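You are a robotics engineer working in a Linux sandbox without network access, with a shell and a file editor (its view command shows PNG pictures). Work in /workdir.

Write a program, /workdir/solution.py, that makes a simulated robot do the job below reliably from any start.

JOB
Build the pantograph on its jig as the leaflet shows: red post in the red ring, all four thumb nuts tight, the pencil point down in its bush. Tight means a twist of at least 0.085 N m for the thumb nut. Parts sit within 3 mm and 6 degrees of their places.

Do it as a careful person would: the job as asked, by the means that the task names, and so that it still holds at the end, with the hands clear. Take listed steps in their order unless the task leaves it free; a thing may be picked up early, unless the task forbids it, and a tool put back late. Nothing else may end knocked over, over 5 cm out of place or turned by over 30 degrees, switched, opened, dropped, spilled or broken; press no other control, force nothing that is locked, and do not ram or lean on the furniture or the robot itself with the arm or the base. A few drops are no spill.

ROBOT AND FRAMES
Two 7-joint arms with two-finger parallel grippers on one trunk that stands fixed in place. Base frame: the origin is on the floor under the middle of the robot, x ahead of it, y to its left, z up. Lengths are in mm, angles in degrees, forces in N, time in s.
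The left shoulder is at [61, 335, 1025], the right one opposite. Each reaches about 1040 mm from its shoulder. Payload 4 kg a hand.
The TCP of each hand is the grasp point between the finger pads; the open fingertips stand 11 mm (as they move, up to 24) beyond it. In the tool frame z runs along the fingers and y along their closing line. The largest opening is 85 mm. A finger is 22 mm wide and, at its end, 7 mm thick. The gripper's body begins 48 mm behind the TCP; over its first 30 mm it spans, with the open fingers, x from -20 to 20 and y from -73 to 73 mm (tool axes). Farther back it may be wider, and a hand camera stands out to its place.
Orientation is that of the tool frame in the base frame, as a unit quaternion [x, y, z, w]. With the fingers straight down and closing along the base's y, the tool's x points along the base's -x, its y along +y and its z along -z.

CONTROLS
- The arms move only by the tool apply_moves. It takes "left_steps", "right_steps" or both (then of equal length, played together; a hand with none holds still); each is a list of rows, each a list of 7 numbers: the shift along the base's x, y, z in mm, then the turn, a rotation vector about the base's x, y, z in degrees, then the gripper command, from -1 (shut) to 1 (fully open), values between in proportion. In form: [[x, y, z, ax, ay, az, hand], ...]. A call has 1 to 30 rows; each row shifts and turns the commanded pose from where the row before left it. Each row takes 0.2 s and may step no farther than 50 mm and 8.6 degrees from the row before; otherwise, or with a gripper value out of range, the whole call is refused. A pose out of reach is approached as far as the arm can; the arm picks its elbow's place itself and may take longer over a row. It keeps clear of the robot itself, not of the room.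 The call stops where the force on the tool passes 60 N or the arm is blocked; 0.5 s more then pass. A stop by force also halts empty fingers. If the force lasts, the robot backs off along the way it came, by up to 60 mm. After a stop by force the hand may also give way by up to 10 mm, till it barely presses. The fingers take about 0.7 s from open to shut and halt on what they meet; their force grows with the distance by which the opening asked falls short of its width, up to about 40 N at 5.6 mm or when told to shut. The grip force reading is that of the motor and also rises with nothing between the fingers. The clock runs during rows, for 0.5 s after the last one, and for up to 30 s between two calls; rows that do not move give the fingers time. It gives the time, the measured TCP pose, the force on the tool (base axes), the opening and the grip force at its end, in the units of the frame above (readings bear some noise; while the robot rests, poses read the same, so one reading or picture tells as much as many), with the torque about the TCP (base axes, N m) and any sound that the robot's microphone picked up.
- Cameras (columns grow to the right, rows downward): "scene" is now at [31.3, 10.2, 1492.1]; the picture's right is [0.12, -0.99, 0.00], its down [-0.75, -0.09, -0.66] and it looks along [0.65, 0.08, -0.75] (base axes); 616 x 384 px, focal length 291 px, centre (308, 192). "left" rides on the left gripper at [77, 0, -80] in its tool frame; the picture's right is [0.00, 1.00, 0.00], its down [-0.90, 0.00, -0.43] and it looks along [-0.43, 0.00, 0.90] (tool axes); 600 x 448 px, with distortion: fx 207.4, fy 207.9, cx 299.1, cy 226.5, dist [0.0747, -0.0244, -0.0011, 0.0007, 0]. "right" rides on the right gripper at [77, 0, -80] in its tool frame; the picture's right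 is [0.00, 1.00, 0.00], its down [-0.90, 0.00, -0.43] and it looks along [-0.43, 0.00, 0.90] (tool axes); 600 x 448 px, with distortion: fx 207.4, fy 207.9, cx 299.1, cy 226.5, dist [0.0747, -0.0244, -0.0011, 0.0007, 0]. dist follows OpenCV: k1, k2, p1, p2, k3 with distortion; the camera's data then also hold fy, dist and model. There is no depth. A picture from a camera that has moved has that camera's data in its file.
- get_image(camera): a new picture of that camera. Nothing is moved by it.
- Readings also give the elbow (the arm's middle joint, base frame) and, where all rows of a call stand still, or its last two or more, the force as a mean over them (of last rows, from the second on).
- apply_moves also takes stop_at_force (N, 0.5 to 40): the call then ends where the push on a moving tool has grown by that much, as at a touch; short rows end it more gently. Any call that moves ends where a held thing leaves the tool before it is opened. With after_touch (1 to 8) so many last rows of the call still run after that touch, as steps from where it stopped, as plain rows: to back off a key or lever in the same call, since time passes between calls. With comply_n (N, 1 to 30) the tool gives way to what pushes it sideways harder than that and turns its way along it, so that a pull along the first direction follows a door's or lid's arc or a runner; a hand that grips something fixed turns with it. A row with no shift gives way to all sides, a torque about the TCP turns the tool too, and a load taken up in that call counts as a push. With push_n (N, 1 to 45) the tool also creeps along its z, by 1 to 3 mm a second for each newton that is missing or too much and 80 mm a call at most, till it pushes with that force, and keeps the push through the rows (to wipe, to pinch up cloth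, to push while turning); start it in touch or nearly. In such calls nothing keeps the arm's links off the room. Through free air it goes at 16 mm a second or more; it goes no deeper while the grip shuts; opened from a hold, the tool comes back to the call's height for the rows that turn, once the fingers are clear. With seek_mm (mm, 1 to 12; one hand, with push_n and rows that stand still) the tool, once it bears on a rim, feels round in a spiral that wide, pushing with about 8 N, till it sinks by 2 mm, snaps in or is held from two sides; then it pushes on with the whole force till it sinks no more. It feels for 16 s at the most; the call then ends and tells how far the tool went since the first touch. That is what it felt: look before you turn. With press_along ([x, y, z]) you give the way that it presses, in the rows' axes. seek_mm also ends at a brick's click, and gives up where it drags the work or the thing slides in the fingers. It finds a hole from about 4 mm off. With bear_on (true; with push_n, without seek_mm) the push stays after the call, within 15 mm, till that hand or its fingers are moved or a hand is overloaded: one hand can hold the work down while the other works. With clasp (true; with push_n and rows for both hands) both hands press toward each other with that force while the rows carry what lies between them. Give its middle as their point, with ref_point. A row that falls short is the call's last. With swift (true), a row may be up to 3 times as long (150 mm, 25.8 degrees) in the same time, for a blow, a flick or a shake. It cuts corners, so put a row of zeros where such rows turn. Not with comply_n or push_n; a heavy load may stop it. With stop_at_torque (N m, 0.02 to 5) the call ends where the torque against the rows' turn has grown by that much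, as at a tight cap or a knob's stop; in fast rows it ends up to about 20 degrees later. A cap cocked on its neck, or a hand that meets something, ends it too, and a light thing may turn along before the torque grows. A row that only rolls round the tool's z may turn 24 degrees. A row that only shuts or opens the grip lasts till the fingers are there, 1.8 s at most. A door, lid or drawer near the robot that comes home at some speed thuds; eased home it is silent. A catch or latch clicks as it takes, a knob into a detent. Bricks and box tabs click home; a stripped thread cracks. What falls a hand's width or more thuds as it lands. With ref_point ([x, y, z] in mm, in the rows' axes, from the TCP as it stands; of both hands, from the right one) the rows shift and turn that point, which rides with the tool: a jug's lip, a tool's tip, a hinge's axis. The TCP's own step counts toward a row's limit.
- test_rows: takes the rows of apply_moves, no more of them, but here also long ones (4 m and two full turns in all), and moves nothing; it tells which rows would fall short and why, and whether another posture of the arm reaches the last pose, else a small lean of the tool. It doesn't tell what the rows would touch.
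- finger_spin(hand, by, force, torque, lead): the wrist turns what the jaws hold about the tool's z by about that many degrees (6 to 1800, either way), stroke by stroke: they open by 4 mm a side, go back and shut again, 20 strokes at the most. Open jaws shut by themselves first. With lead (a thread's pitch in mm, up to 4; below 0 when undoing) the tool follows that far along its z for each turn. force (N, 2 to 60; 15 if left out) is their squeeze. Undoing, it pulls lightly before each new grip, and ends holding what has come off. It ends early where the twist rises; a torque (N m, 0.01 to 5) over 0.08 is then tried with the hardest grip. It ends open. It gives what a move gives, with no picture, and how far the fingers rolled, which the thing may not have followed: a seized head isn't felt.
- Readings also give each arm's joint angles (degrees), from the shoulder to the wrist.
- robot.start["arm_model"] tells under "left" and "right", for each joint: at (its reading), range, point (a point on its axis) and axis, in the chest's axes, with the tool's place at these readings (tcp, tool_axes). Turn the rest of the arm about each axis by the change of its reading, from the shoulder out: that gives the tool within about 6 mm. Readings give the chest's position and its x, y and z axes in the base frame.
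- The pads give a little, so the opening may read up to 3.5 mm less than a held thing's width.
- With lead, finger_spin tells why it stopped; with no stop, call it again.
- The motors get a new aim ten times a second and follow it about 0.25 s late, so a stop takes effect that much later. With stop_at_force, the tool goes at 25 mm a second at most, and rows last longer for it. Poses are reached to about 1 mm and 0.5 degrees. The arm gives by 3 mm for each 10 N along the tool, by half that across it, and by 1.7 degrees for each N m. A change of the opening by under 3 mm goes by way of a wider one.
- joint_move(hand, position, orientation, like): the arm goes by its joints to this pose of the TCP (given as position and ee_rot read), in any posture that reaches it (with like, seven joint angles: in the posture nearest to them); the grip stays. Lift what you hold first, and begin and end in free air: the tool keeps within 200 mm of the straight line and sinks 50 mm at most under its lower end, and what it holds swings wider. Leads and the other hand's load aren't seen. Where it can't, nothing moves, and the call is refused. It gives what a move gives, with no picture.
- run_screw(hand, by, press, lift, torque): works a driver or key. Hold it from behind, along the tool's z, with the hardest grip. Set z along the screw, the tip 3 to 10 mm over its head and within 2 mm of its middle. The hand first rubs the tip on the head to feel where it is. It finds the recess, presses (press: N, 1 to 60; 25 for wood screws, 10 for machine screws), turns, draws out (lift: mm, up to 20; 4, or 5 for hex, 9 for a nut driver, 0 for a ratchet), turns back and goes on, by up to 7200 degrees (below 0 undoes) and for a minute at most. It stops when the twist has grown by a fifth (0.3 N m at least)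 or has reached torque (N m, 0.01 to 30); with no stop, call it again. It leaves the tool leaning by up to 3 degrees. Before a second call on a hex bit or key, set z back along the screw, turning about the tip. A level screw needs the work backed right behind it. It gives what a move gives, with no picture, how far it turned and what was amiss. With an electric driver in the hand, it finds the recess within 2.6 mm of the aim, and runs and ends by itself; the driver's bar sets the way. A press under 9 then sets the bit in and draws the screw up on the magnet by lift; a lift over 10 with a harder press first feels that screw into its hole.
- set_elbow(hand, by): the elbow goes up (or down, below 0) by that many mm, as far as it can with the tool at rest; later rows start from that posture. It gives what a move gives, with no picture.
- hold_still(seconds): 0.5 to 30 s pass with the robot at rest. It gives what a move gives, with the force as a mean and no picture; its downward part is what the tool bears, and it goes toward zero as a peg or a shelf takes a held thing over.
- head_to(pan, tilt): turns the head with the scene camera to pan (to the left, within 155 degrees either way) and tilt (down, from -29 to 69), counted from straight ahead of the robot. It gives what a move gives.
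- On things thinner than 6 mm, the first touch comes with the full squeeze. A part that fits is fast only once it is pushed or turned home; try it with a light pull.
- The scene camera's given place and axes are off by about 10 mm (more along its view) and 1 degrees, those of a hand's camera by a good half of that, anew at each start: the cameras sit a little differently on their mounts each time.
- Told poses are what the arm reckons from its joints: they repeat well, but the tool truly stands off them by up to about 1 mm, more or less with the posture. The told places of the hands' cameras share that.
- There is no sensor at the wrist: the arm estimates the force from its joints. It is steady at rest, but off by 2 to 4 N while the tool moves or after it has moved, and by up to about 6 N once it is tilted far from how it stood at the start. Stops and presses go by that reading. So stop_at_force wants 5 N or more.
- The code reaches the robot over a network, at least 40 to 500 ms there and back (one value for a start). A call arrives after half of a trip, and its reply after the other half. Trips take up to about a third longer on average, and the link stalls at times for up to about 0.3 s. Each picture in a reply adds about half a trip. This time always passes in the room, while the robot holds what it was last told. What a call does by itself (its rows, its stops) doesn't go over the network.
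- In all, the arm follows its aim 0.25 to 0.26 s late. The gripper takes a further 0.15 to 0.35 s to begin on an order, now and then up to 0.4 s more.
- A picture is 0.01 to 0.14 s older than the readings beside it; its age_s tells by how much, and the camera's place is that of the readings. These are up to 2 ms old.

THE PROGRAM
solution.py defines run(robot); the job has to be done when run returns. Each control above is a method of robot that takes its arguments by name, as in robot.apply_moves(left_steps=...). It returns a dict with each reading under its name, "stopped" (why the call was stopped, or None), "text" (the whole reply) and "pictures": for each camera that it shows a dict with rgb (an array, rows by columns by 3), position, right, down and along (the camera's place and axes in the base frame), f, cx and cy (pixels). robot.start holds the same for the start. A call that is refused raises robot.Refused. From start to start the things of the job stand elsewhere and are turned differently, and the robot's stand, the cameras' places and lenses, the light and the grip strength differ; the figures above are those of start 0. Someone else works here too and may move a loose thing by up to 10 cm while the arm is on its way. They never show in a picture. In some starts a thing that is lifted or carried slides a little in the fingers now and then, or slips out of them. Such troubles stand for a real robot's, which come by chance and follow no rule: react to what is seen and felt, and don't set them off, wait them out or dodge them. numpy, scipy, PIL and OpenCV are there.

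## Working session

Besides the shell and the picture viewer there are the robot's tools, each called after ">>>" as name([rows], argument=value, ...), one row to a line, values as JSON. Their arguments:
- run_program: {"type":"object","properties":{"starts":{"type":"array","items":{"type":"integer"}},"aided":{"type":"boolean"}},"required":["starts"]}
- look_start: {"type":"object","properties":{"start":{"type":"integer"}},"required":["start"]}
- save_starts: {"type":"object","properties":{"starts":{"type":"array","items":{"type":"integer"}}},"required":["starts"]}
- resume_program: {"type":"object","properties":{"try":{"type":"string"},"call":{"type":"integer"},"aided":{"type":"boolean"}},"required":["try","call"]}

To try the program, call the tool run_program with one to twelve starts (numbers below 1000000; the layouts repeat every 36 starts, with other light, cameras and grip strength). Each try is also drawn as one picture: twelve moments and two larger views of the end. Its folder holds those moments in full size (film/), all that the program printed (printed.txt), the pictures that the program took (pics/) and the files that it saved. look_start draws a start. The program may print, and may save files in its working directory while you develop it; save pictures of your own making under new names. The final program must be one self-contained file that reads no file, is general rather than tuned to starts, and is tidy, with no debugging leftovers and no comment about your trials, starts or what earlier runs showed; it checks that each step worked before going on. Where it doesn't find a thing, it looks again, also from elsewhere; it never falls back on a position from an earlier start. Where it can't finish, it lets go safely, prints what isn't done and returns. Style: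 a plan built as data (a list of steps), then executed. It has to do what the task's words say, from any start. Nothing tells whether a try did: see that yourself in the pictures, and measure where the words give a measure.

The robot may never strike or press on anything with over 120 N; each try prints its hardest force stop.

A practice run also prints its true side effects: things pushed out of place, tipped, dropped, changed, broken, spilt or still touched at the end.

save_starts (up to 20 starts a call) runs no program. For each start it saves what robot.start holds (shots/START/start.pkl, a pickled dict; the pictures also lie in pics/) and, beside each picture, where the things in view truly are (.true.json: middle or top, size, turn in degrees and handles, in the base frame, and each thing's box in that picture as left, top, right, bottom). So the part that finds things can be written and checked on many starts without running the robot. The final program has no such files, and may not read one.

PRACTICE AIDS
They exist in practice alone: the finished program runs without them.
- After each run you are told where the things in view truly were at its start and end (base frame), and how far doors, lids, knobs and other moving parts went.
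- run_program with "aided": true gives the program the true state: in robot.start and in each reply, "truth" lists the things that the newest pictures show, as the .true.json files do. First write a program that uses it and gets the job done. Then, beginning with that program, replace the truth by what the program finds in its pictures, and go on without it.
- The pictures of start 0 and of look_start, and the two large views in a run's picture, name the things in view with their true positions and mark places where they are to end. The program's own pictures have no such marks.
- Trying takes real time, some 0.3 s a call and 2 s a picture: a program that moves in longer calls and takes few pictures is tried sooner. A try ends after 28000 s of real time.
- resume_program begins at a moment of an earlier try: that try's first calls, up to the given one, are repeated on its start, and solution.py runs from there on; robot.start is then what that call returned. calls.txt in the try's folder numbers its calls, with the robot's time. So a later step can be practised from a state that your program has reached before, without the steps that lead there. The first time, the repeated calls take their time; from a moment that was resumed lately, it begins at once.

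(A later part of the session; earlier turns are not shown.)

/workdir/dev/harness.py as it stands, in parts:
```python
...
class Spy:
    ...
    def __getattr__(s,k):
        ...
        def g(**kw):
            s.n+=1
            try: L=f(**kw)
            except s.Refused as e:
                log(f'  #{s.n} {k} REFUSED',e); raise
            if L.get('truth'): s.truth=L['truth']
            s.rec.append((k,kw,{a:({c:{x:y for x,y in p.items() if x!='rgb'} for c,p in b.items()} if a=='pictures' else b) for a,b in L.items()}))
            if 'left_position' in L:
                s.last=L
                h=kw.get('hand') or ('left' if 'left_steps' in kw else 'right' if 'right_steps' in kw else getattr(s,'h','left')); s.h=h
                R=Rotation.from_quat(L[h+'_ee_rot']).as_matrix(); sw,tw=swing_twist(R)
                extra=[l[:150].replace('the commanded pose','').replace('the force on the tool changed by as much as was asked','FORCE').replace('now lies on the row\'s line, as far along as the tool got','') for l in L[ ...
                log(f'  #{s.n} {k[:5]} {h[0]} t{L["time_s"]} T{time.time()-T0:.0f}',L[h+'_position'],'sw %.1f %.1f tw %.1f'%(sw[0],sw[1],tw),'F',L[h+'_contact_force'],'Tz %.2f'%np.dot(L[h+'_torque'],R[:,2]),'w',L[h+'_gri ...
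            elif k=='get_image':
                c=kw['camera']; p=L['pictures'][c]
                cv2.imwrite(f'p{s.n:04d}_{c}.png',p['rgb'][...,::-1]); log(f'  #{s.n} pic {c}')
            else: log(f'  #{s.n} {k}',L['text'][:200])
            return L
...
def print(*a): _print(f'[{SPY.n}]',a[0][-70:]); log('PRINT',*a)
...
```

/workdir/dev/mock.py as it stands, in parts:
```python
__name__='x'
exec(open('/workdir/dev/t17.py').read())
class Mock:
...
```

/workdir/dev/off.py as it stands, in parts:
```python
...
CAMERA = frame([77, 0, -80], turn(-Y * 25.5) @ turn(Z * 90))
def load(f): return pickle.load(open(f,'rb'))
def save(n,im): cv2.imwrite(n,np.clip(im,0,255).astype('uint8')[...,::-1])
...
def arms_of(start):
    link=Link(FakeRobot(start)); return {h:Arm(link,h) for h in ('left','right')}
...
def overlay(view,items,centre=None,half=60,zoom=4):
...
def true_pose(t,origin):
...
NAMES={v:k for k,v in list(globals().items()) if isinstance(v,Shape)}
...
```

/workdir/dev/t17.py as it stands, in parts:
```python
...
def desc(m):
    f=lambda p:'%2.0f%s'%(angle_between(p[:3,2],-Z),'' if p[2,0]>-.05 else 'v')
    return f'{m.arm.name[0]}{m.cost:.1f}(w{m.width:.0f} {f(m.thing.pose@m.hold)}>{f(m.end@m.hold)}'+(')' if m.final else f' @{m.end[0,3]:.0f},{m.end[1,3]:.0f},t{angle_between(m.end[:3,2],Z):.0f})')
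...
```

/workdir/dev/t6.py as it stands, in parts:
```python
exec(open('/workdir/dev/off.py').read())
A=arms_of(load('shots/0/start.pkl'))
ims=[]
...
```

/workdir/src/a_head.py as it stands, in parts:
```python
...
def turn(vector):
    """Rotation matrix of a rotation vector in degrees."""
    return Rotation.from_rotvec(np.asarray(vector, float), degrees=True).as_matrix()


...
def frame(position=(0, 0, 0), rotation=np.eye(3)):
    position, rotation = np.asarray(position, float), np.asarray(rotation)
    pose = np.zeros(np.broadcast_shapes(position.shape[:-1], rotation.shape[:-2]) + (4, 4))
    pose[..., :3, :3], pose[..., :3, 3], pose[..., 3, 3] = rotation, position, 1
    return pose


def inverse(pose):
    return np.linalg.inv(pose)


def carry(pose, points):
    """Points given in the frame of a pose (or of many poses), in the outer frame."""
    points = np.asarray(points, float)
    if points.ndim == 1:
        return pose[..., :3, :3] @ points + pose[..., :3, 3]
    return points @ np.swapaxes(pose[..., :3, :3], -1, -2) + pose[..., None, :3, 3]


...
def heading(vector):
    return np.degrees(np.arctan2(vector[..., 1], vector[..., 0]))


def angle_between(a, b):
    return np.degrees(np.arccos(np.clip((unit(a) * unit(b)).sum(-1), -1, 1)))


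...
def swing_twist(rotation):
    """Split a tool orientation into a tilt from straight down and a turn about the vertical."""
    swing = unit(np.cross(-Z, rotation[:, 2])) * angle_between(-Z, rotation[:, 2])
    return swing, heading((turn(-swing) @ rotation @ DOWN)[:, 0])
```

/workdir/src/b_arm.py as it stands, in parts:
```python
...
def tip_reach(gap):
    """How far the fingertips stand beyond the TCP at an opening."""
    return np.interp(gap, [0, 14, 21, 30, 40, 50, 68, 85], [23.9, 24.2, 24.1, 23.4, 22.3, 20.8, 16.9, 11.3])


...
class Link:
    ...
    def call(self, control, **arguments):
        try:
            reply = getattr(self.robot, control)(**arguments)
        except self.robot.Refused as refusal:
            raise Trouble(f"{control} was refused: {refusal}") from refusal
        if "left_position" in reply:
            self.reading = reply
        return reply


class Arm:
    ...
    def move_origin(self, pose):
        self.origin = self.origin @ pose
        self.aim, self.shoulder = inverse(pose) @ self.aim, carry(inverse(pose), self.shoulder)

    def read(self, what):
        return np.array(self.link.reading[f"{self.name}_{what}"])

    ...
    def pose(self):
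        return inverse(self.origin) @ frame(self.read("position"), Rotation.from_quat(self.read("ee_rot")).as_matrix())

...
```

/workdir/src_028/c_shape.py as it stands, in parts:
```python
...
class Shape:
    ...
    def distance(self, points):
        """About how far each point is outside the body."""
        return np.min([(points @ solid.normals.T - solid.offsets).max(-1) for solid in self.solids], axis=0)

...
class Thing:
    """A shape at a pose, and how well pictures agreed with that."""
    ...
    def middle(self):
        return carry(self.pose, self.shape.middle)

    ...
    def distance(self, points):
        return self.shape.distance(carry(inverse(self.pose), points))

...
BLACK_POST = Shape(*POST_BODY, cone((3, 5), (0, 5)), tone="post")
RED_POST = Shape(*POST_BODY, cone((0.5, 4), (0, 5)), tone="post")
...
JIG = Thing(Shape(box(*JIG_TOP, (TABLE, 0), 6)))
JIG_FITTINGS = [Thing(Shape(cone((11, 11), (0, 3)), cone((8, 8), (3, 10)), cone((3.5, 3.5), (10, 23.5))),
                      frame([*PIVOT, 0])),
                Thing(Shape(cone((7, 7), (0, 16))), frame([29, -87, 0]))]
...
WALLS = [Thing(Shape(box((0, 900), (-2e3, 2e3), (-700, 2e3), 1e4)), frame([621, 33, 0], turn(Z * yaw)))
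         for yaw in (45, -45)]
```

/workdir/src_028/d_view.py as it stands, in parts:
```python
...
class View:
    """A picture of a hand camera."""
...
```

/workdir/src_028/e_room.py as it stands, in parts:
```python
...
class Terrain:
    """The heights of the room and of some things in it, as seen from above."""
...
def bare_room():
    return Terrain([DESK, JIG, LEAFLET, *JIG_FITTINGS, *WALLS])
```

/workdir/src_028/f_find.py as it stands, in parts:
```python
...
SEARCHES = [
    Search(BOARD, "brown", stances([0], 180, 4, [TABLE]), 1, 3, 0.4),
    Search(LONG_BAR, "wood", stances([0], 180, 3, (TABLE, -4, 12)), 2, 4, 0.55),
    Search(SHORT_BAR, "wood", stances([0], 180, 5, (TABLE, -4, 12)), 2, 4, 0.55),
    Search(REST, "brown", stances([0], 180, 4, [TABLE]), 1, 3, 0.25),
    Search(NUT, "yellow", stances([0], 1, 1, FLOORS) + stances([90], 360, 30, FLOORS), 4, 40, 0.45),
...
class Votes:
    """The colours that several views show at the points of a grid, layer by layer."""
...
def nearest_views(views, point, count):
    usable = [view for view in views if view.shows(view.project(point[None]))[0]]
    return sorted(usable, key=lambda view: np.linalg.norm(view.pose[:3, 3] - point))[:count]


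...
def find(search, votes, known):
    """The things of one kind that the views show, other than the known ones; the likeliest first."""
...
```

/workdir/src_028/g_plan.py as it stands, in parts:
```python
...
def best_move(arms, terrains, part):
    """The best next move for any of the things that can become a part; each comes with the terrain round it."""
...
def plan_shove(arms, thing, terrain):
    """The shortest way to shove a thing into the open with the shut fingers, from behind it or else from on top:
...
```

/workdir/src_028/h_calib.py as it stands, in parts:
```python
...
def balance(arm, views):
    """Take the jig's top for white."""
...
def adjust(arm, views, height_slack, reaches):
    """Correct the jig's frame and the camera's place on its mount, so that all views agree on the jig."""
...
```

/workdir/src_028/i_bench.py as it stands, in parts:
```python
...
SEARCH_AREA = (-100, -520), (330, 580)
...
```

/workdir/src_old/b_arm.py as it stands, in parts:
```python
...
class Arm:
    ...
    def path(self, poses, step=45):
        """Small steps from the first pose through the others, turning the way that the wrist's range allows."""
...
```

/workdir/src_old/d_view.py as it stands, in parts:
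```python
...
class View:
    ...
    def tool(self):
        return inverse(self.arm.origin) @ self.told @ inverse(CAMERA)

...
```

```bash
cd /workdir; cat dev/t17.py; cat dev/resume.py; cat dev/lg.sh; cat dev/x.py; cat src/d_view.py | sed -n '1,188p'; cat src/h_calib.py
```

```text
exec(open('/workdir/dev/off.py').read())
import json
def bar_at(a,b,z): 
    a,b=np.array(a,float),np.array(b,float); return frame([*(a+b)/2,z],turn(Z*heading(b-a)))
J=JOINTS
STEPS=[(RED_POST,frame([*J['ring'],-14]))]+[(BLACK_POST,frame([*J[k],-14])) for k in('far','left','right')]+[(LONG_BAR,bar_at(PIVOT,J['far'],10)),(SHORT_BAR,bar_at(J['ring'],J['right'],10)),(SHORT_BAR,bar_at(J['ring'],J['left'],16)),(BUSH_BAR,bar_at(J['far'],BUSH,16))]+[(NUT,frame([*J[k],29])) for k in J]+[(PENCIL,frame([*BUSH,0]))]
def layout(s):
    st=load(f'shots/{s}/start.pkl'); A=arms_of(st); seen={}
    for f in glob.glob(f'shots/{s}/pics/*.true.json'):
        for t in json.load(open(f))['things']: seen[(t['name'],tuple(t['centre']))]=t
    rings=np.array([(600,71),(529,71),(600,142),(529,142),(600,-70),(565,107),(529,0),(565,36),(600,0),(635,-35)])
    nuts=np.mean([t['centre'][:2] for t in seen.values() if 'nut' in t['name']],0); bar=np.array([t['centre'][:2] for t in seen.values() if 'plain' in t['name']][0])
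    o=frame([*rings[np.argmin(np.linalg.norm(rings+[70,-182]-nuts,axis=1)+.5*np.linalg.norm(rings+[88,295]-bar,axis=1))],753])
    if not any('board' in k[0] for k in seen): seen['board']=dict(name='fittings board',centre=[nuts[0]+25,nuts[1]-25,748],yaw=-90,tilt=0)
    for a in A.values(): a.move_origin(o)
    return A,[Thing(*true_pose(t,o)) for t in seen.values() if true_pose(t,o)[0] is not None],o
def desc(m):
    f=lambda p:'%2.0f%s'%(angle_between(p[:3,2],-Z),'' if p[2,0]>-.05 else 'v')
    return f'{m.arm.name[0]}{m.cost:.1f}(w{m.width:.0f} {f(m.thing.pose@m.hold)}>{f(m.end@m.hold)}'+(')' if m.final else f' @{m.end[0,3]:.0f},{m.end[1,3]:.0f},t{angle_between(m.end[:3,2],Z):.0f})')
if __name__=='__main__':
  for s in map(int,sys.argv[1:]):
    t0=time.time(); A,loose,o=layout(s); arms=list(A.values()); built=[]; out=f'{s} {o[:2,3]} '
    for shape,goal in STEPS:
        out+=' '+NAMES[shape][:2]+':'
        if not any(t.shape is shape for t in loose): out+='none'; built.append(Thing(shape,goal)); continue
        post=shape in(RED_POST,BLACK_POST)
        goals=np.array([shifted(goal,Z*k) for k in ((0,2.5,5) if post else (0,))]); extra=(0,.6,1.5) if post else 0
        for k in range(4):
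            for regrip in range(3):
                m=min((plan_move(arms,t,Terrain([u for u in loose+built if u is not t],bare_room()),goals,extra,regrip) for t in loose if t.shape is shape),key=lambda m:m.cost)
                if m.cost<(regrip+1)*(REGRIP_COST+2.5): break
            out+=desc(m); m.thing.pose=m.end
            if m.final: break
        loose.remove(m.thing); built.append(Thing(shape,shifted(goal,-Z*6*(shape is NUT))))
        if shape is NUT:
            k=plan_stroke(arms,Terrain(loose+built[:-1],bare_room()),built[-1]); out+=f'[{k.arm.name[0]}{k.cost:.1f} {angle_between(k.start[:3,2],-Z):.0f} {k.angle}]'
    print(out,f'{time.time()-t0:.0f}s',flush=True)
"""resume.py run call : writes dev/x.py with the builder's state at the TASK note nearest before that call"""
import pickle,sys,numpy as np
r=pickle.load(open(f'runs/{sys.argv[1]}/rec.pkl','rb'))
n,_,st=[x for x in r['notes'] if x[1]=='state' and x[0]<=int(sys.argv[2])][-1]
st=dict(st,start={k:r['start'][k] for k in('arm_model','chest position')})
def plain(o):
    if isinstance(o,dict): return {k:plain(v) for k,v in o.items()}
    if isinstance(o,(list,tuple)): return [plain(v) for v in o]
    return o.tolist() if isinstance(o,(np.ndarray,np.generic)) else o
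open('dev/x.py','w').write(f'STATE={plain(st)!r}\n'+' '.join(sys.argv[3:])+'\n'); print('resume at call',n,'step',st['step'],'again',st['again'])
#!/bin/bash
# lg.sh run from-call to-call : events only
awk -v a=$2 -v b=$3 '/^  #/{n=substr($1,2)+0; next} n>=a && n<=b && !/SEEN (BOARD|REST)/ && !/FIT confirm/{print n": "$0}' runs/$1/log.txt | grep -E -v "${4:-XXXX}" | cut -c1-170 | sed 's/  */ /g'
STATE={'step': 13, 'again': True, 'arms': {'left': {'origin': [[0.9999989059173685, -0.0014792444239132808, 0.0, 528.2986368984282], [0.0014792444239132808, 0.9999989059173686, 0.0, 71.49858093215273], [0.0, 0.0, 1.0, 753.3003070165848], [0.0, 0.0, 0.0, 1.0]], 'camera_error': [[0.9999827947844386, 0.005409155399017788, -0.002269619565651783, 4.72705109488533], [-0.005383568953871344, 0.9999235444399833, 0.011132046527930171, -2.125848251091223], [0.0023296610101955365, -0.011119636345239277, 0.999935461100929, 1.0212806371614855], [0.0, 0.0, 0.0, 1.0]], 'white': [1.0162074554294975, 0.9833610648918468, 1.001426533523538], 'aim': [[0.49886553222904173, -0.8666793894992763, 0.00012872805069310463, -127.99721684300928], [-0.8666793628011492, -0.4988654628920233, 0.0003633566372514172, 328.68869886488324], [-0.0002506957299439481, -0.0002928320471812253, -0.9999999257005199, 246.27632109254085], [0.0, 0.0, 0.0, 1.0]], 'gap': 85.0, 'shoulder': [-467.9160336071784, 258.9938646121093, 271.3996929834152]}, 'right': {'origin': [[0.9999999804017151, 0.00019798123509481657, 0.0, 527.8637084588514], [-0.0001979812350948167, 0.9999999804017152, 0.0, 70.80748997074846], [0.0, 0.0, 1.0, 751.4004843942632], [0.0, 0.0, 0.0, 1.0]], 'camera_error': [[0.9999960285749768, -0.0008819152946585326, -0.0026767629120292738, 2.038910461938414], [0.0008575096366685978, 0.999958180082279, -0.009105095483270619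, 0.5994913819666403], [0.002684680892990557, 0.009102763973074437, 0.9999549650742043, -3.9867880138010294], [0.0, 0.0, 0.0, 1.0]], 'white': [1.0186046511627906, 0.9909502262443439, 0.9911504424778761], 'aim': [[0.8666550713908661, 0.4989074871011906, 0.0005536666941956719, 0.12794014165922363], [0.4989072805559903, -0.8666552378891395, 0.0004733365465887476, -105.99870851798181], [0.0007159892875813835, -0.00013399117384076042, -0.9999997347028153, 131.97231528835368], [0.0, 0.0, 0.0, 1.0]], 'gap': 6.0, 'shoulder': [-467.7843073313785, -401.10011034654605, 273.29951560573693]}}, 'busy': 'right', 'loose': None, 'built': [['RED_POST', [[1.0, 0.0, 0.0, 0.0], [0.0, 1.0, 0.0, 0.0], [0.0, 0.0, 1.0, -14.0], [0.0, 0.0, 0.0, 1.0]]], ['BLACK_POST', [[1.0, 0.0, 0.0, 169.6], [0.0, 1.0, 0.0, 0.0], [0.0, 0.0, 1.0, -14.0], [0.0, 0.0, 0.0, 1.0]]], ['BLACK_POST', [[1.0, 0.0, 0.0, 84.8], [0.0, 1.0, 0.0, 53.0], [0.0, 0.0, 1.0, -14.0], [0.0, 0.0, 0.0, 1.0]]], ['BLACK_POST', [[1.0, 0.0, 0.0, 84.8], [0.0, 1.0, 0.0, -53.0], [0.0, 0.0, 1.0, -14.0], [0.0, 0.0, 0.0, 1.0]]], ['LONG_BAR', [[0.8479983040050881, 0.52999894000318, 0.0, 84.8], [-0.52999894000318, 0.8479983040050881, 0.0, 53.0], [0.0, 0.0, 1.0000000000000002, 10.0], [0.0, 0.0, 0.0, 1.0]]], ['SHORT_BAR', [[0.8479983040050881, 0.52999894000318, 0.0, 42.4], [-0.52999894000318, 0.8479983040050881, 0.0, -26.5], [0.0, 0.0, 1.0000000000000002, 10.0], [0.0, 0.0, 0.0, 1.0]]], ['SHORT_BAR', [[0.8479983040050881, -0.52999894000318, 0.0, 42.4], [0.52999894000318, 0.8479983040050881, 0.0, 26.5], [0.0, 0.0, 1.0000000000000002, 16.0], [0.0, 0.0, 0.0, 1.0]]], ['BUSH_BAR', [[-0.8479983040050882, 0.5299989400031797, 0.0, 84.8], [-0.5299989400031797, -0.8479983040050882, 0.0, -53.0], [0.0, 0.0, 1.0, 16.0], [0.0, 0.0, 0.0, 1.0]]], ['NUT', [[1.0, 0.0, 0.0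, 0.0], [0.0, 1.0, 0.0, 0.0], [0.0, 0.0, 1.0, 23.0], [0.0, 0.0, 0.0, 1.0]]], ['NUT', [[1.0, 0.0, 0.0, 84.8], [0.0, 1.0, 0.0, 53.0], [0.0, 0.0, 1.0, 23.0], [0.0, 0.0, 0.0, 1.0]]], ['NUT', [[1.0, 0.0, 0.0, 84.8], [0.0, 1.0, 0.0, -53.0], [0.0, 0.0, 1.0, 23.0], [0.0, 0.0, 0.0, 1.0]]], ['NUT', [[1.0, 0.0, 0.0, 169.6], [0.0, 1.0, 0.0, 0.0], [0.0, 0.0, 1.0, 23.0], [0.0, 0.0, 0.0, 1.0]]]], 'surveys': 4, 'start': {'arm_model': {'left': {'at': [18.79, 21.87, -19.38, 76.95, 7.24, 82.38, 142.22], 'range': [[-175.0, 175.0], [-126.0, 126.0], [-175.0, 175.0], [2.0, 145.0], [-175.0, 175.0], [-117.0, 117.0], [-175.0, 175.0]], 'point': [[60.0, 330.0, -128.4], [61.7, 335.1, 0.0], [138.0, 315.9, 195.2], [208.4, 285.6, 391.3], [367.7, 153.8, 364.4], [450.6, 89.3, 350.3], [450.6, 89.4, 182.9]], 'axis': [[0.0, 0.0, -1.0], [0.3221, 0.9467, 0.0], [0.3527, -0.12, 0.928], [0.5954, 0.7939, -0.1236], [0.7829, -0.6079, -0.1328], [0.6134, 0.7898, 0.0013], [0.0006, 0.0012, -1.0]], 'slides': [False, False, False, False, False, False, False], 'tcp': [450.6, 89.5, 40.8], 'tool_axes': [[-1.0, 0.0009, -0.0006], [0.0009, 1.0, 0.0012], [0.0006, 0.0012, -1.0]]}, 'right': {'at': [-19.46, 27.33, -49.16, 86.84, 20.88, 75.53, 148.23], 'range': [[-175.0, 175.0], [-126.0, 126.0], [-175.0, 175.0], [2.0, 145.0], [-175.0, 175.0], [-117.0, 117.0], [-175.0, 175.0]], 'point': [[60.0, -330.0, -128.4], [58.2, -335.1, 0.0], [147.2, -373.3, 186.9], [235.6, -400.1, 376.0], [404.3, -288.3, 325.9], [491.4, -234.1, 299.4], [490.9, -233.7, 131.9]], 'axis': [[0.0, 0.0, 1.0], [0.3332, 0.9429, 0.0], [-0.4329, 0.153, -0.8884], [-0.4158, 0.8405, 0.3474], [-0.8224, -0.5106, 0.2509], [-0.5269, 0.8499, 0.0025], [0.0021, -0.0016, 1.0]], 'slides': [False, False, False, False, False, False, False], 'tcp': [490.6, -233.4, -10.1], 'tool_axes':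 [[-1.0, -0.0004, 0.0021], [-0.0004, 1.0, 0.0016], [-0.0021, 0.0016, -1.0]]}}, 'chest position': [-0.0, -0.2, 1024.7]}}

ATTEMPTS=3
# ---------------------------------------------------------------- pictures

LIGHT, DARK, UNGREEN = (0.4, 0.5, 0.1), (-0.3, -0.5, -0.2), (0.5, -1.2, 0.5)
TONES = {"light": [LIGHT], "dark": [DARK], "red": [(1, -1, 0)], "wood": [(1, -0.2, -0.7), (0.6, 0, 0)],
         "yellow": [(0.4, 0.7, -1.1), (0.25, 0.25, 0), (-0.25, -0.25, 0)], "brown": [(1.2, -1.3, 0)],
         "post": [DARK, UNGREEN, (0.2, 0.2, 0.2)]}
COLOURS = ["post", "red", "yellow", "wood", "brown"]
SWAY = 0.5  # mm by which a camera may stand aside from where the arm reckons it
BLOOM = 0.3  # pixels by which blur may swell or shrink an outline

Fit = namedtuple("Fit", "pose score count camera_error")


class View:
    """A picture of a hand camera."""

    def __init__(self, arm, picture):
        self.arm, self.picture, self.gap = arm, picture, arm.width
        self.rgb = np.ascontiguousarray(picture["rgb"])
        axes = Rotation.from_matrix(np.transpose([picture[name] for name in ("right", "down", "along")]))
        self.told = frame(picture["position"], axes.as_matrix())
        self.mount = inverse(arm.origin @ arm.pose) @ self.told

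    @property
    def pose(self):
        return inverse(self.arm.origin) @ self.told @ self.arm.camera_error

    def project(self, points, camera=None):
        """Pixels of points; those that the lens cannot show land far outside."""
        camera, lens = self.pose if camera is None else camera, self.picture
        x, y, depth = np.moveaxis((points - camera[:3, 3]) @ camera[:3, :3], -1, 0)
        x, y = x / np.maximum(depth, 1), y / np.maximum(depth, 1)
        k1, k2, p1, p2, k3 = lens["dist"]
        r2 = x * x + y * y
        scale = 1 + r2 * (k1 + r2 * (k2 + r2 * k3))
        pixels = np.stack([lens["cx"] - 0.5 + lens["f"] * (x * scale + 2 * p1 * x * y + p2 * (r2 + 2 * x * x)),
                           lens["cy"] - 0.5 + lens["fy"] * (y * scale + 2 * p2 * x * y + p1 * (r2 + 2 * y * y))], -1)
        return np.where(((depth < 1) | (r2 > 3.2))[..., None], -1e3, pixels)

    @cached_property
    def unhidden(self):
        """Where the picture is not covered by the hand itself."""
        mask = np.zeros(self.rgb.shape[:2], np.uint8)
        mask[4:-4, 4:-4] = 1
        for solid in hand_shape(round(self.gap)).solids[:8]:
            pixels = self.project(np.vstack([solid.corners, solid.points]), self.mount @ self.arm.camera_error)
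            if (pixels[:, 0] > -999).any():
                cv2.fillConvexPoly(mask, cv2.convexHull(pixels[pixels[:, 0] > -999].round().astype(np.int32)), 0)
        return cv2.erode(mask, np.ones((5, 5), np.uint8))

    def shows(self, pixels):
        return sample(self.unhidden, pixels, cv2.INTER_NEAREST) > 0

    @cached_property
    def backdrop(self):
        """Where the picture would show the bare table, and where the jig's bare top, with nothing lying about."""
        lens, (height, width) = self.picture, self.rgb.shape[:2]
        pixels = np.stack(np.meshgrid(np.arange(1.0, width, 2), np.arange(1.0, height, 2)), -1).reshape(-1, 1, 2)
        matrix = np.array([[lens["f"], 0, lens["cx"]], [0, lens["fy"], lens["cy"]], [0, 0, 1]])
        rays = level(cv2.undistortPoints(pixels, matrix, np.array(lens["dist"]))[:, 0], 1) @ self.pose[:3, :3].T
        eye, rays[:, 2] = self.pose[:3, 3], np.minimum(rays[:, 2], -0.01)
        on_table, on_jig = (eye + rays * ((z - eye[2]) / rays[:, 2:]) for z in (TABLE, 0))
        table = (DESK.distance(on_table - 5 * Z) < 0) & ~JIG.hides(eye, on_table) & ~LEAFLET.hides(eye, on_table)
        jig = JIG.distance(on_jig - 5 * Z) < 0
        for joint in JOINTS.values():
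            jig &= np.linalg.norm(on_jig[:, :2] - joint, axis=1) > 15
        for fitting in JIG_FITTINGS:
            jig &= ~fitting.hides(eye, on_jig - 4 * Z)
        return [cv2.resize(cv2.erode(mask.reshape(height // 2, -1).astype(np.uint8), None), (width, height))
                for mask in (table, jig)]

    @cached_property
    def colours(self):
        """How much each pixel looks like each of COLOURS, from 0 to 1."""
        def shades(rgb):
            red, green, blue = np.moveaxis(np.log(rgb / self.arm.white + 10), -1, 0)
            return red - green, green - blue, green

        table, jig = self.backdrop
        redder, yellower, light = shades(cv2.GaussianBlur(self.rgb.astype(np.float32), (0, 0), 0.8))
        grey = ramp(abs(redder), 0.11, 0.06) * ramp(abs(yellower), 0.16, 0.08) * table
        dark = ramp(shades(cv2.medianBlur(self.rgb, 51))[2] - light, 0.2, 0.45) * ramp(redder, 0.14, 0.07)
        red = ramp(redder - yellower / 2 + 0.15 * ramp(self.rgb[..., 0], 225.0, 250.0), 0.25, 0.4)  # glare pales it
        yellow = ramp(yellower, 0.36, 0.5)
        wood = ramp(yellower - redder, 0.02, 0.08) * ramp(redder, -0.09, -0.05) * ramp(yellower, 0.05, 0.12)
        post = np.max([grey, dark, red], axis=0) * np.maximum(table | jig, 0.3)
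        return (np.dstack([post, red, yellow, wood * (1 - yellow), ramp(redder, 0.02, 0.08)]) * 255).astype(np.uint8)

    def colours_at(self, points):
        """Colours where points show, and the weight that this view has for them."""
        pixels = self.project(points)
        weight = self.shows(pixels) * ramp(np.linalg.norm(points - self.pose[:3, 3], axis=-1), 480, 250)
        return sample(self.colours, pixels) / 255, weight

    def edges(self, tone, pixels, normals, reach):
        """How far along each normal one of the tones falls most steeply, and by how much; in shade it counts more."""
        steps = np.arange(-reach - 2, reach + 2.1, 0.25)
        line = pixels[:, None] + normals[:, None] * steps[:, None]
        beside = normals[:, None, ::-1] * [1, -1]
        profile = sum(sample(self.rgb, line + beside * k) / 3 for k in (-1, 0, 1)) / self.arm.white
        fall, steps = ((profile[:, :-8] - profile[:, 8:]) @ np.transpose(TONES[tone])).max(-1), steps[4:-4]
        best = np.argmax(fall * (1 - 0.4 * (steps / (reach + 1)) ** 2), axis=1)
        peak = fall[np.arange(len(fall)), best]
        weights = np.maximum(fall - peak[:, None] / 2, 0) * (abs(steps - steps[best, None]) < 1.3)
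        shade = np.clip(110 / (sample(self.rgb, pixels + 2.5 * normals).mean(-1) + 15), 1, 2.5)
        return (weights * steps).sum(1) / (weights.sum(1) + 1e-9), peak * shade

    def from_above(self, low, high, z, pixel=1.0):
        """The picture laid flat on a level plane, which of it is valid, and each pixel's place."""
        places = np.stack(np.meshgrid(*(np.arange(a, b, pixel) for a, b in zip(low, high)), [z], indexing="ij"), -1)
        pixels = self.project(places[:, :, 0])
        return sample(self.rgb, pixels) / self.arm.white, self.shows(pixels), places[:, :, 0]


def ramp(value, none, full):
    return np.clip((value - none) / (full - none), 0, 1)


def sample(image, pixels, method=cv2.INTER_LINEAR):
    """The image's values at a list or a grid of pixels."""
    found = cv2.remap(image, pixels.reshape(-1, *pixels.shape[-2:]).astype(np.float32), None, method)
    return found.reshape(pixels.shape[:-1] + image.shape[2:])


def nudge(vector):
    return frame(vector[:3], turn(vector[3:]))


def fit(model, pose, views, slack, reaches=(6, 4, 3, 2, 1.5), screens=(), camera_slack=1e-4):
    """Move a model till its contours lie on the pictures' edges.

    `slack` is how far it may be from `pose`, along and about the axes; `camera_slack` is the same for the camera on
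    its mount. Each view may also sway a little. The score is the share of the contour in view that lies on an edge.
    """
    stiffness = np.r_[slack, np.broadcast_to(camera_slack, 6), BLOOM, np.full(2 * len(views), SWAY)] ** -2.0
    hinge = frame(carry(pose, model.middle))
    cameras, change = [view.pose for view in views], np.zeros(len(stiffness))
    for reach in reaches:
        moved, rows = hinge @ nudge(change[:6]) @ inverse(hinge) @ pose, [np.zeros((0, len(change) + 3))]
        for own, view, camera, sway in zip(np.eye(len(views)), views, cameras, change[13:].reshape(-1, 2)):
            for slopes, *found in match(model, moved, view, camera @ nudge(change[6:12] + [*sway, 0, 0, 0, 0]),
                                        reach, screens):
                rows.append(np.column_stack([slopes, np.kron(own, slopes[:, 6:8]), *found]))
        slopes, (misses, strengths, clear) = np.vstack(rows)[:, :-3], np.vstack(rows)[:, -3:].T
        misses, trust = misses - change[12], ramp(strengths, 6, 18) * clear
        spread, step = np.hypot(0.7, np.linalg.norm(slopes[:, :3], axis=1) / 2), 0 * change
        for share in (0.6, 0.45, 0.35):
            scale = spread * reach * share
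            weighted = slopes.T * trust / (scale ** 2 + (misses - slopes @ step) ** 2) / 4
            step = np.linalg.solve(weighted @ slopes + np.diag(stiffness), weighted @ misses - stiffness * change)
        change += step
    score = (trust * np.exp(-((misses - slopes @ step) / spread) ** 2)).sum() / max(clear.sum(), 0.6 * len(clear), 25)
    return Fit(hinge @ nudge(change[:6]) @ inverse(hinge) @ pose, score, clear.sum(), nudge(change[6:12]))


def match(model, pose, view, camera, reach, screens):
    """For each contour point in view: how it answers to the unknowns of `fit`, its miss, its edge's strength,
    and whether it is clear of the screens."""
    eye, middle = camera[:3, 3], carry(pose, model.middle)
    for tone, points, tangents, outward in model.contours(carry(inverse(pose), eye)):
        if not len(points):
            continue
        points, tangents, outward = carry(pose, points), tangents @ pose[:3, :3].T, outward @ pose[:3, :3].T
        pixels = view.project(points + np.vstack([0 * X, X, Y, Z])[:, None] / 10, camera)
        seen = view.shows(pixels[0]) & (pixels[..., 0].min(0) > 0)
        if seen.any():
            clear = ~np.any([screen.hides(eye, points[seen]) for screen in screens] + [~seen[seen]], axis=0)
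            points, motion = points[seen], (pixels[1:] - pixels[0])[:, seen] * 10
            normals = unit(np.einsum("knp,nk->np", motion, tangents[seen])[:, ::-1] * [1, -1])
            normals *= np.sign(np.einsum("knp,nk,np->n", motion, outward[seen], normals))[:, None]
            pull = np.einsum("knp,np->nk", motion, normals)
            slopes = np.c_[pull, np.radians(np.cross(points - middle, pull)), -pull @ camera[:3, :3],
                           -np.radians(np.cross(points - eye, pull)) @ camera[:3, :3], np.ones(len(pull))]
            yield slopes, *view.edges(tone, pixels[0, seen], normals, reach), clear


def blobs(mask, places, areas):
    """Middle, heading and length of the patches of a mask whose area in square mm is in a range."""
    labels, found = ndimage.label(mask)[0], []
    pixel_area = (places[1, 1] - places[0, 0])[:2].prod()
    for number, window in enumerate(ndimage.find_objects(labels), 1):
        points = places[window][labels[window] == number]
        if areas[0] <= len(points) * pixel_area <= areas[1]:
            spread, directions = np.linalg.eigh(np.cov(points[:, :2].T))
            found.append((points.mean(0), heading(directions[:, 1]), np.sqrt(12 * spread[1])))
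    return found


# ---------------------------------------------------------------- finding the jig

CAMERA_PLACE, SIGHT_LINE = np.array([77, 0, -80]), turn(-Y * 15) @ Z
JIG_HEIGHT = 753.0
JIG_LOOKOUTS = [(640, 50), (560, 200), (560, -120), (720, 50)]
CALIBRATION_VIEWS = [(15, 180, 280), (15, 100, 200), (30, 60, 230), (40, 180, 200), (15, 260, 200), (8, 300, 240)]


def viewpoints(arm, target, distance, lean=15, roll=180, slant=0):
    """Poses from which the camera sees a point clear of the fingers, those nearest to the wish first.

    `slant` is how far to the side of the picture's middle the point is to be.
    """
    changes = np.array(list(product((0, -30, 30), range(-40, 41, 5), (0, -35, 35, -70, 70), (0, 25, 50))))
    toward, lean, roll, distance = (changes + [heading(target - arm.shoulder), lean, roll, distance]).T[..., None]
    rotations, sight = pointing(toward, lean, roll), CAMERA_PLACE + distance * (turn(X * slant) @ SIGHT_LINE)
    poses = frame(target - np.einsum("nij,nj->ni", rotations, sight), rotations)
    strain = arm.strain(poses)
    order = np.argsort(strain + abs(changes) @ [1 / 50, 1 / 80, 1 / 80, 1 / 100])
    return poses[order[strain[order] < 0.9]]


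def parked(arm):
    return inverse(arm.origin) @ frame([400, 400 * arm.side, 1000], pointing(0, 0, 180 + 60 * arm.side))


def find_jig(arm):
    """Look down from one place after another till a red patch proves to be the jig's ring."""
    for x, y in JIG_LOOKOUTS:
        lookout = viewpoints(arm, np.array([x, y, JIG_HEIGHT]), 340)[0]
        arm.glide(arm.rows(arm.sweep([lookout, lookout])))
        best = jig_in(arm.look(), x, y)
        if best and best.score > 0.55:
            return best.pose
    raise Trouble("the jig is not to be seen")


def jig_in(view, x, y):
    colours, valid, places = view.from_above((x - 250, y - 350), (x + 200, y + 350), JIG_HEIGHT, 1.5)
    redness = np.log((colours[..., 0] + 15) / (colours[..., 1] + 15))
    redness = ndimage.gaussian_filter(redness, 0.7) - ndimage.median_filter(redness, 21)
    fits = [fit(JIG_MARKS, frame(middle, turn(Z * yaw)), [view], (10, 10, 10, 1, 1, 6), (10, 7, 5, 3, 2, 2))
            for middle, _, _ in blobs(ndimage.binary_fill_holes(valid & (redness > 0.12)), places, (250, 1500))
            for yaw in range(-16, 17, 8)]
    best = max(fits, key=lambda found: found.score * (found.count > 80), default=None)
    return best and best._replace(pose=upright(best.pose))


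def upright(pose):
    return frame(pose[:3, 3], turn(Z * heading(pose[:3, 0])))


def balance(arm, views):
    """Take the jig's top for white."""
    flats = [view.from_above(*np.transpose(JIG_TOP), 0, 4) for view in views]
    colours = np.concatenate([colours[valid] for colours, valid, _ in flats])
    colours = colours[(colours.min(1) > 40) & (colours.max(1) < 240)]
    if len(colours) > 100:
        arm.white = arm.white * np.median(colours / colours.mean(1, keepdims=True), axis=0)


def adjust(arm, views, height_slack, reaches):
    """Correct the jig's frame and the camera's place on its mount, so that all views agree on the jig."""
    found = fit(JIG_MARKS, np.eye(4), views, (10, 10, height_slack, 1e-3, 1e-3, 3), reaches,
                camera_slack=(6, 6, 12, 1, 1, 1))
    arm.move_origin(upright(found.pose))
    arm.camera_error = arm.camera_error @ found.camera_error
    return found.score
```

```bash
cd /workdir; cat > dev/rp.py <<'EOF'
"""replay helpers for runs of the final build (pictures + json only)"""
__name__='x'
exec(open('/workdir/dev/t17.py').read())
def view_of(A,f,gap=85):
    h='left' if 'left' in os.path.basename(f) else 'right'; p=json.load(open(f[:-3]+'json')); p['rgb']=cv2.imread(f)[...,::-1].copy()
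    told=frame(p['position'],Rotation.from_matrix(np.transpose([p[n] for n in('right','down','along')])).as_matrix()); T=told@inverse(MOUNT[h] if h in MOUNT else CAMERA)
    L=A[h].link; L.reading=dict(L.reading); L.reading.update({h+'_position':T[:3,3],h+'_ee_rot':Rotation.from_matrix(T[:3,:3]).as_quat(),h+'_gripper_width':gap})
    v=View(A[h],p); v.n=int(os.path.basename(f)[:3]); return v
MOUNT={}
def replay(d,ring):
    A=arms_of(load('shots/0/start.pkl')); F=[f for f in sorted(glob.glob(f'runs/{d}/pics/*_[lr]*.png')) if not os.path.basename(f).startswith('000')]
    V={int(os.path.basename(f)[:3]):view_of(A,f) for f in F}; Vs=list(V.values())
    for h,vs in(('left',Vs[1:7]),('right',Vs[7:13])):
        A[h].move_origin(frame([*ring,753])); adjust(A[h],vs,8,(16,12,9,6,4,3,2,2)); A[h].move_origin(frame(Z*(753-A[h].origin[2,3])))
        print(h,adjust(A[h],vs,.05,(4,3,2,1.5,1.5)),A[h].origin[:3,3]); balance(A[h],vs)
    return A,V
def th(t): return f'{NAMES.get(t.shape)} {t.score:.2f} {t.middle.round(1)} tilt {angle_between(t.pose[:3,2],Z):.0f} head {heading(t.pose[:3,2]):.0f}'
EOF
cat > dev/z1.py <<'EOF'
exec(open('/workdir/dev/rp.py').read())
A,V=replay('028_start111',(600,71))
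for ns in ((127,153),(166,190),(202,227)):
    views=[v for n,v in V.items() if ns[0]<=n<=ns[1]]
    votes=Votes(views,*SEARCH_AREA); known=[JIG,*JIG_FITTINGS]
    for se in SEARCHES:
        found=find(se,votes,known)
        if se.shape is BLACK_POST: print(ns,*[th(t) for t in found],sep='\n   ')
        known+=found[:se.most]
    red=[t for t in found if t.shape is RED_POST][0]
    vs=nearest_views(views,red.middle,5); print([v.n for v in vs])
    save(f'z{ns[0]}.png',np.hstack([overlay(v,[(red.shape,red.pose)],red.middle,32,5) for v in vs]))
save('z.png',np.vstack([cv2.imread(f'z{n}.png')[...,::-1] for n in(127,166,202)]))
EOF
time python3 dev/z1.py
```

```text
left 0.8860629326225758 [599.44  70.79 753.  ]
right 0.8949054881769728 [600.31  72.21 753.  ]
(127, 153)
   BLACK_POST 0.61 [ 139.5 -359.7    6.7] tilt 0 head 44
   RED_POST 0.57 [20.5 28.8  6.2] tilt 90 head -157
   BLACK_POST 0.56 [  86.8 -310.7    4.3] tilt 0 head 128
   BLACK_POST 0.54 [  78.7 -146.9   -3.2] tilt 44 head -106
   BLACK_POST 0.37 [ 273.9 -178.3  -15.7] tilt 90 head 180
   BLACK_POST 0.35 [ 301.9 -191.     6.8] tilt 90 head 172
   BLACK_POST 0.34 [ 311.8 -181.2  -13.5] tilt 90 head 9
   BLACK_POST 0.32 [ 283.  -201.6   24.3] tilt 90 head 174
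[127, 130, 132, 134, 144]
(166, 190)
   RED_POST 0.61 [20.4 28.8  6.3] tilt 90 head -157
   BLACK_POST 0.60 [  87.1 -310.8    5.4] tilt 0 head 142
   BLACK_POST 0.56 [ 139.7 -361.4    0.3] tilt 0 head 103
   BLACK_POST 0.47 [  78.9 -148.9   -4. ] tilt 54 head -103
   BLACK_POST 0.40 [ 37.8 342.8  -2.9] tilt 82 head 93
   BLACK_POST 0.33 [ 21.7 350.4 -17.9] tilt 90 head 5
   BLACK_POST 0.31 [ 31.3 334.8  27.4] tilt 90 head 154
   BLACK_POST 0.31 [ 53.7 250.9  -1.1] tilt 52 head 92
[166, 168, 172, 170, 182]
(202, 227)
   RED_POST 0.60 [20.3 28.8  6.3] tilt 90 head -156
   BLACK_POST 0.60 [  87.1 -310.5    6. ] tilt 0 head 40
   BLACK_POST 0.56 [ 139.7 -360.4    3.8] tilt 0 head 67
   BLACK_POST 0.55 [  78.3 -147.8   -2.3] tilt 41 head -108
   BLACK_POST 0.40 [ 29.3 328.    4.5] tilt 61 head -149
   BLACK_POST 0.37 [ 46.3 283.1   0. ] tilt 50 head -84
   BLACK_POST 0.35 [ 314.3 -180.3  -14.7] tilt 90 head 8
   BLACK_POST 0.34 [ 81.7 296.8   0.5] tilt 83 head 52
[202, 204, 207, 209, 218]
real	2m6.234s
user	2m10.301s
sys	0m0.628s
```

```bash
cd /workdir; cat > dev/z2.py <<'EOF'
exec(open('/workdir/dev/rp.py').read())
A=arms_of(load('shots/0/start.pkl')); o=frame([565,36,753])
for a in A.values(): a.move_origin(o)
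arms=list(A.values())
bar=Thing(*true_pose(dict(name='long bar with bush',centre=[769,409,745],yaw=-49,tilt=0),o))
others=[Thing(*true_pose(dict(name='bar rest',centre=[649,281,742],yaw=-90,tilt=0),o))]+[Thing(*s) for s in STEPS[:7]]
T=Terrain(others,bare_room()); part=Thing(*STEPS[7])
print(bar.middle,[w.distance(bar.middle[None]) for w in WALLS])
t0=time.time(); m=best_move(arms,{bar:T},part); print(m.cost,time.time()-t0)
t0=time.time(); arm,tool,shift=plan_shove(arms,bar,T); print(arm.name,tool[:3,3],swing_twist(tool[:3,:3]),shift,carry(inverse(bar.pose),carry(tool,Z*tip_reach(0))),time.time()-t0)
EOF
python3 dev/z2.py
```

```text
[204. 373.  -8.] [array([54.45]), array([535.28])]
inf 8.983015060424805
left [175.26 355.42   8.9 ] (array([ 0., -0.,  0.]), np.float64(100.00000000000001)) [12.8   2.26  0.  ] [ -5.59 -33.23   3.  ] 0.21821379661560059
```

View /workdir/z.png

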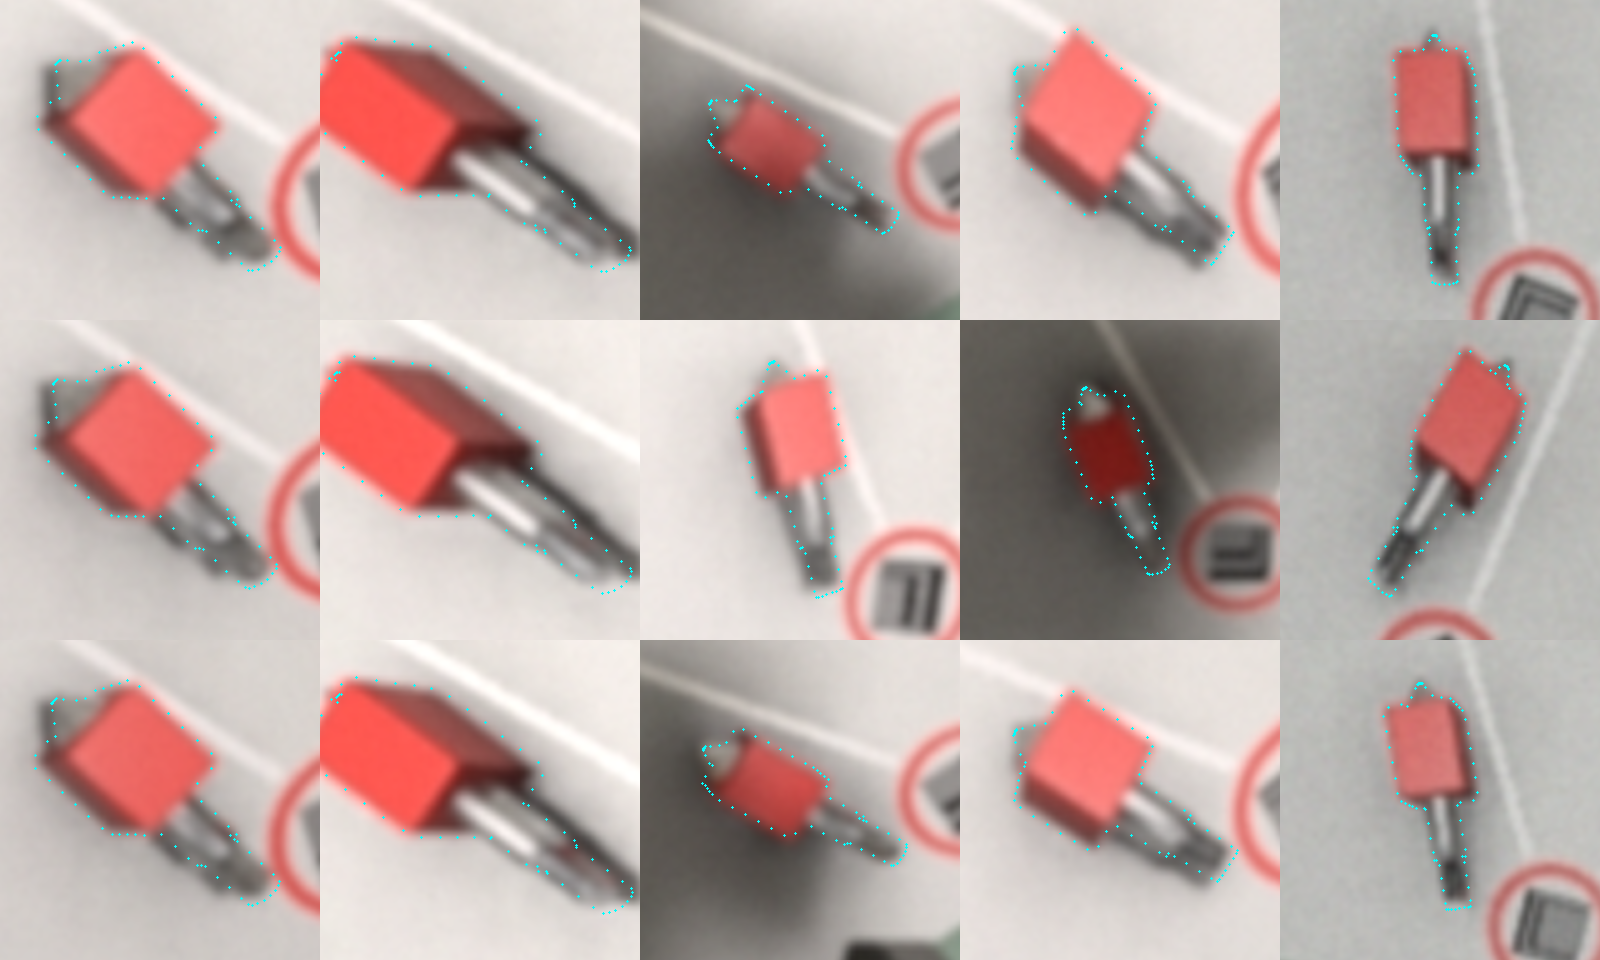

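```bash
cd /workdir; cat > dev/z3.py <<'EOF'
exec(open('/workdir/dev/rp.py').read())
A,V=replay('028_start111',(600,71)); arms=list(A.values())
views=[v for n,v in V.items() if 127<=n<=153]
P=frame([0,0,0],turn(Z*(-157-90))@turn(-X*90)); P=frame(np.array([20.5,28.8,7])-P[:3,:3]@RED_POST.middle,P[:3,:3]); print(P[:3,2])
red=Thing(RED_POST,P)
for n in (118,157,194,230,232):
    T=V[n].pose@inverse(A[V[n].arm.name].camera_error)@inverse(CAMERA); print(n,T[:3,3],'z',T[:3,2],'y',T[:3,1],'in post frame',vec(inverse(P)@T)[:3],(inverse(P)@T)[:3,1])
m=best_move(arms,{red:Terrain([],bare_room())},Thing(*STEPS[0])); T=red.pose@m.hold; print(desc(m),T[:3,3],T[:3,2],T[:3,1])
print(sorted(V)[55:75])
EOF
time python3 dev/z3.py
```

```text
left 0.8860629326225758 [599.44  70.79 753.  ]
right 0.8949054881769728 [600.31  72.21 753.  ]
[-0.92 -0.39  0.  ]
118 [-33.99 -76.99  58.69] z [ 0.61  0.35 -0.71] y [ 0.5  -0.87  0.  ] in post frame [-76.09 -51.69 114.24] [-0.99 -0.   -0.12]
157 [25.16  3.92 74.44] z [-0.32 -0.07 -0.94] y [-0.94  0.11  0.32] in post frame [-24.72 -67.44  28.18] [ 0.47 -0.32  0.82]
194 [25.08  4.14 73.4 ] z [-0.32 -0.08 -0.95] y [-0.94  0.12  0.31] in post frame [-24.49 -66.4   28.17] [ 0.48 -0.31  0.82]
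230 [  57.1  -192.75   63.84] z [ 0.32  0.13 -0.94] y [0.95 0.02 0.32] in post frame [-218.24  -56.84   75.62] [-0.35 -0.32 -0.88]
232 [  29.11 -168.36   60.37] z [ 0.24  0.1  -0.97] y [ 0.38 -0.92 -0.  ] in post frame [-184.85  -53.37   91.86] [-1.    0.    0.01]
l4.7(w14 45v>45) [ 8.89 23.87 26.67] [ 0.65  0.28 -0.71] [-0.39  0.92  0.  ]
[188, 190, 194, 202, 204, 207, 209, 211, 213, 216, 218, 220, 223, 225, 227, 230, 232, 234, 240, 254]
real	0m4.328s
user	0m4.788s
sys	0m0.376s
```

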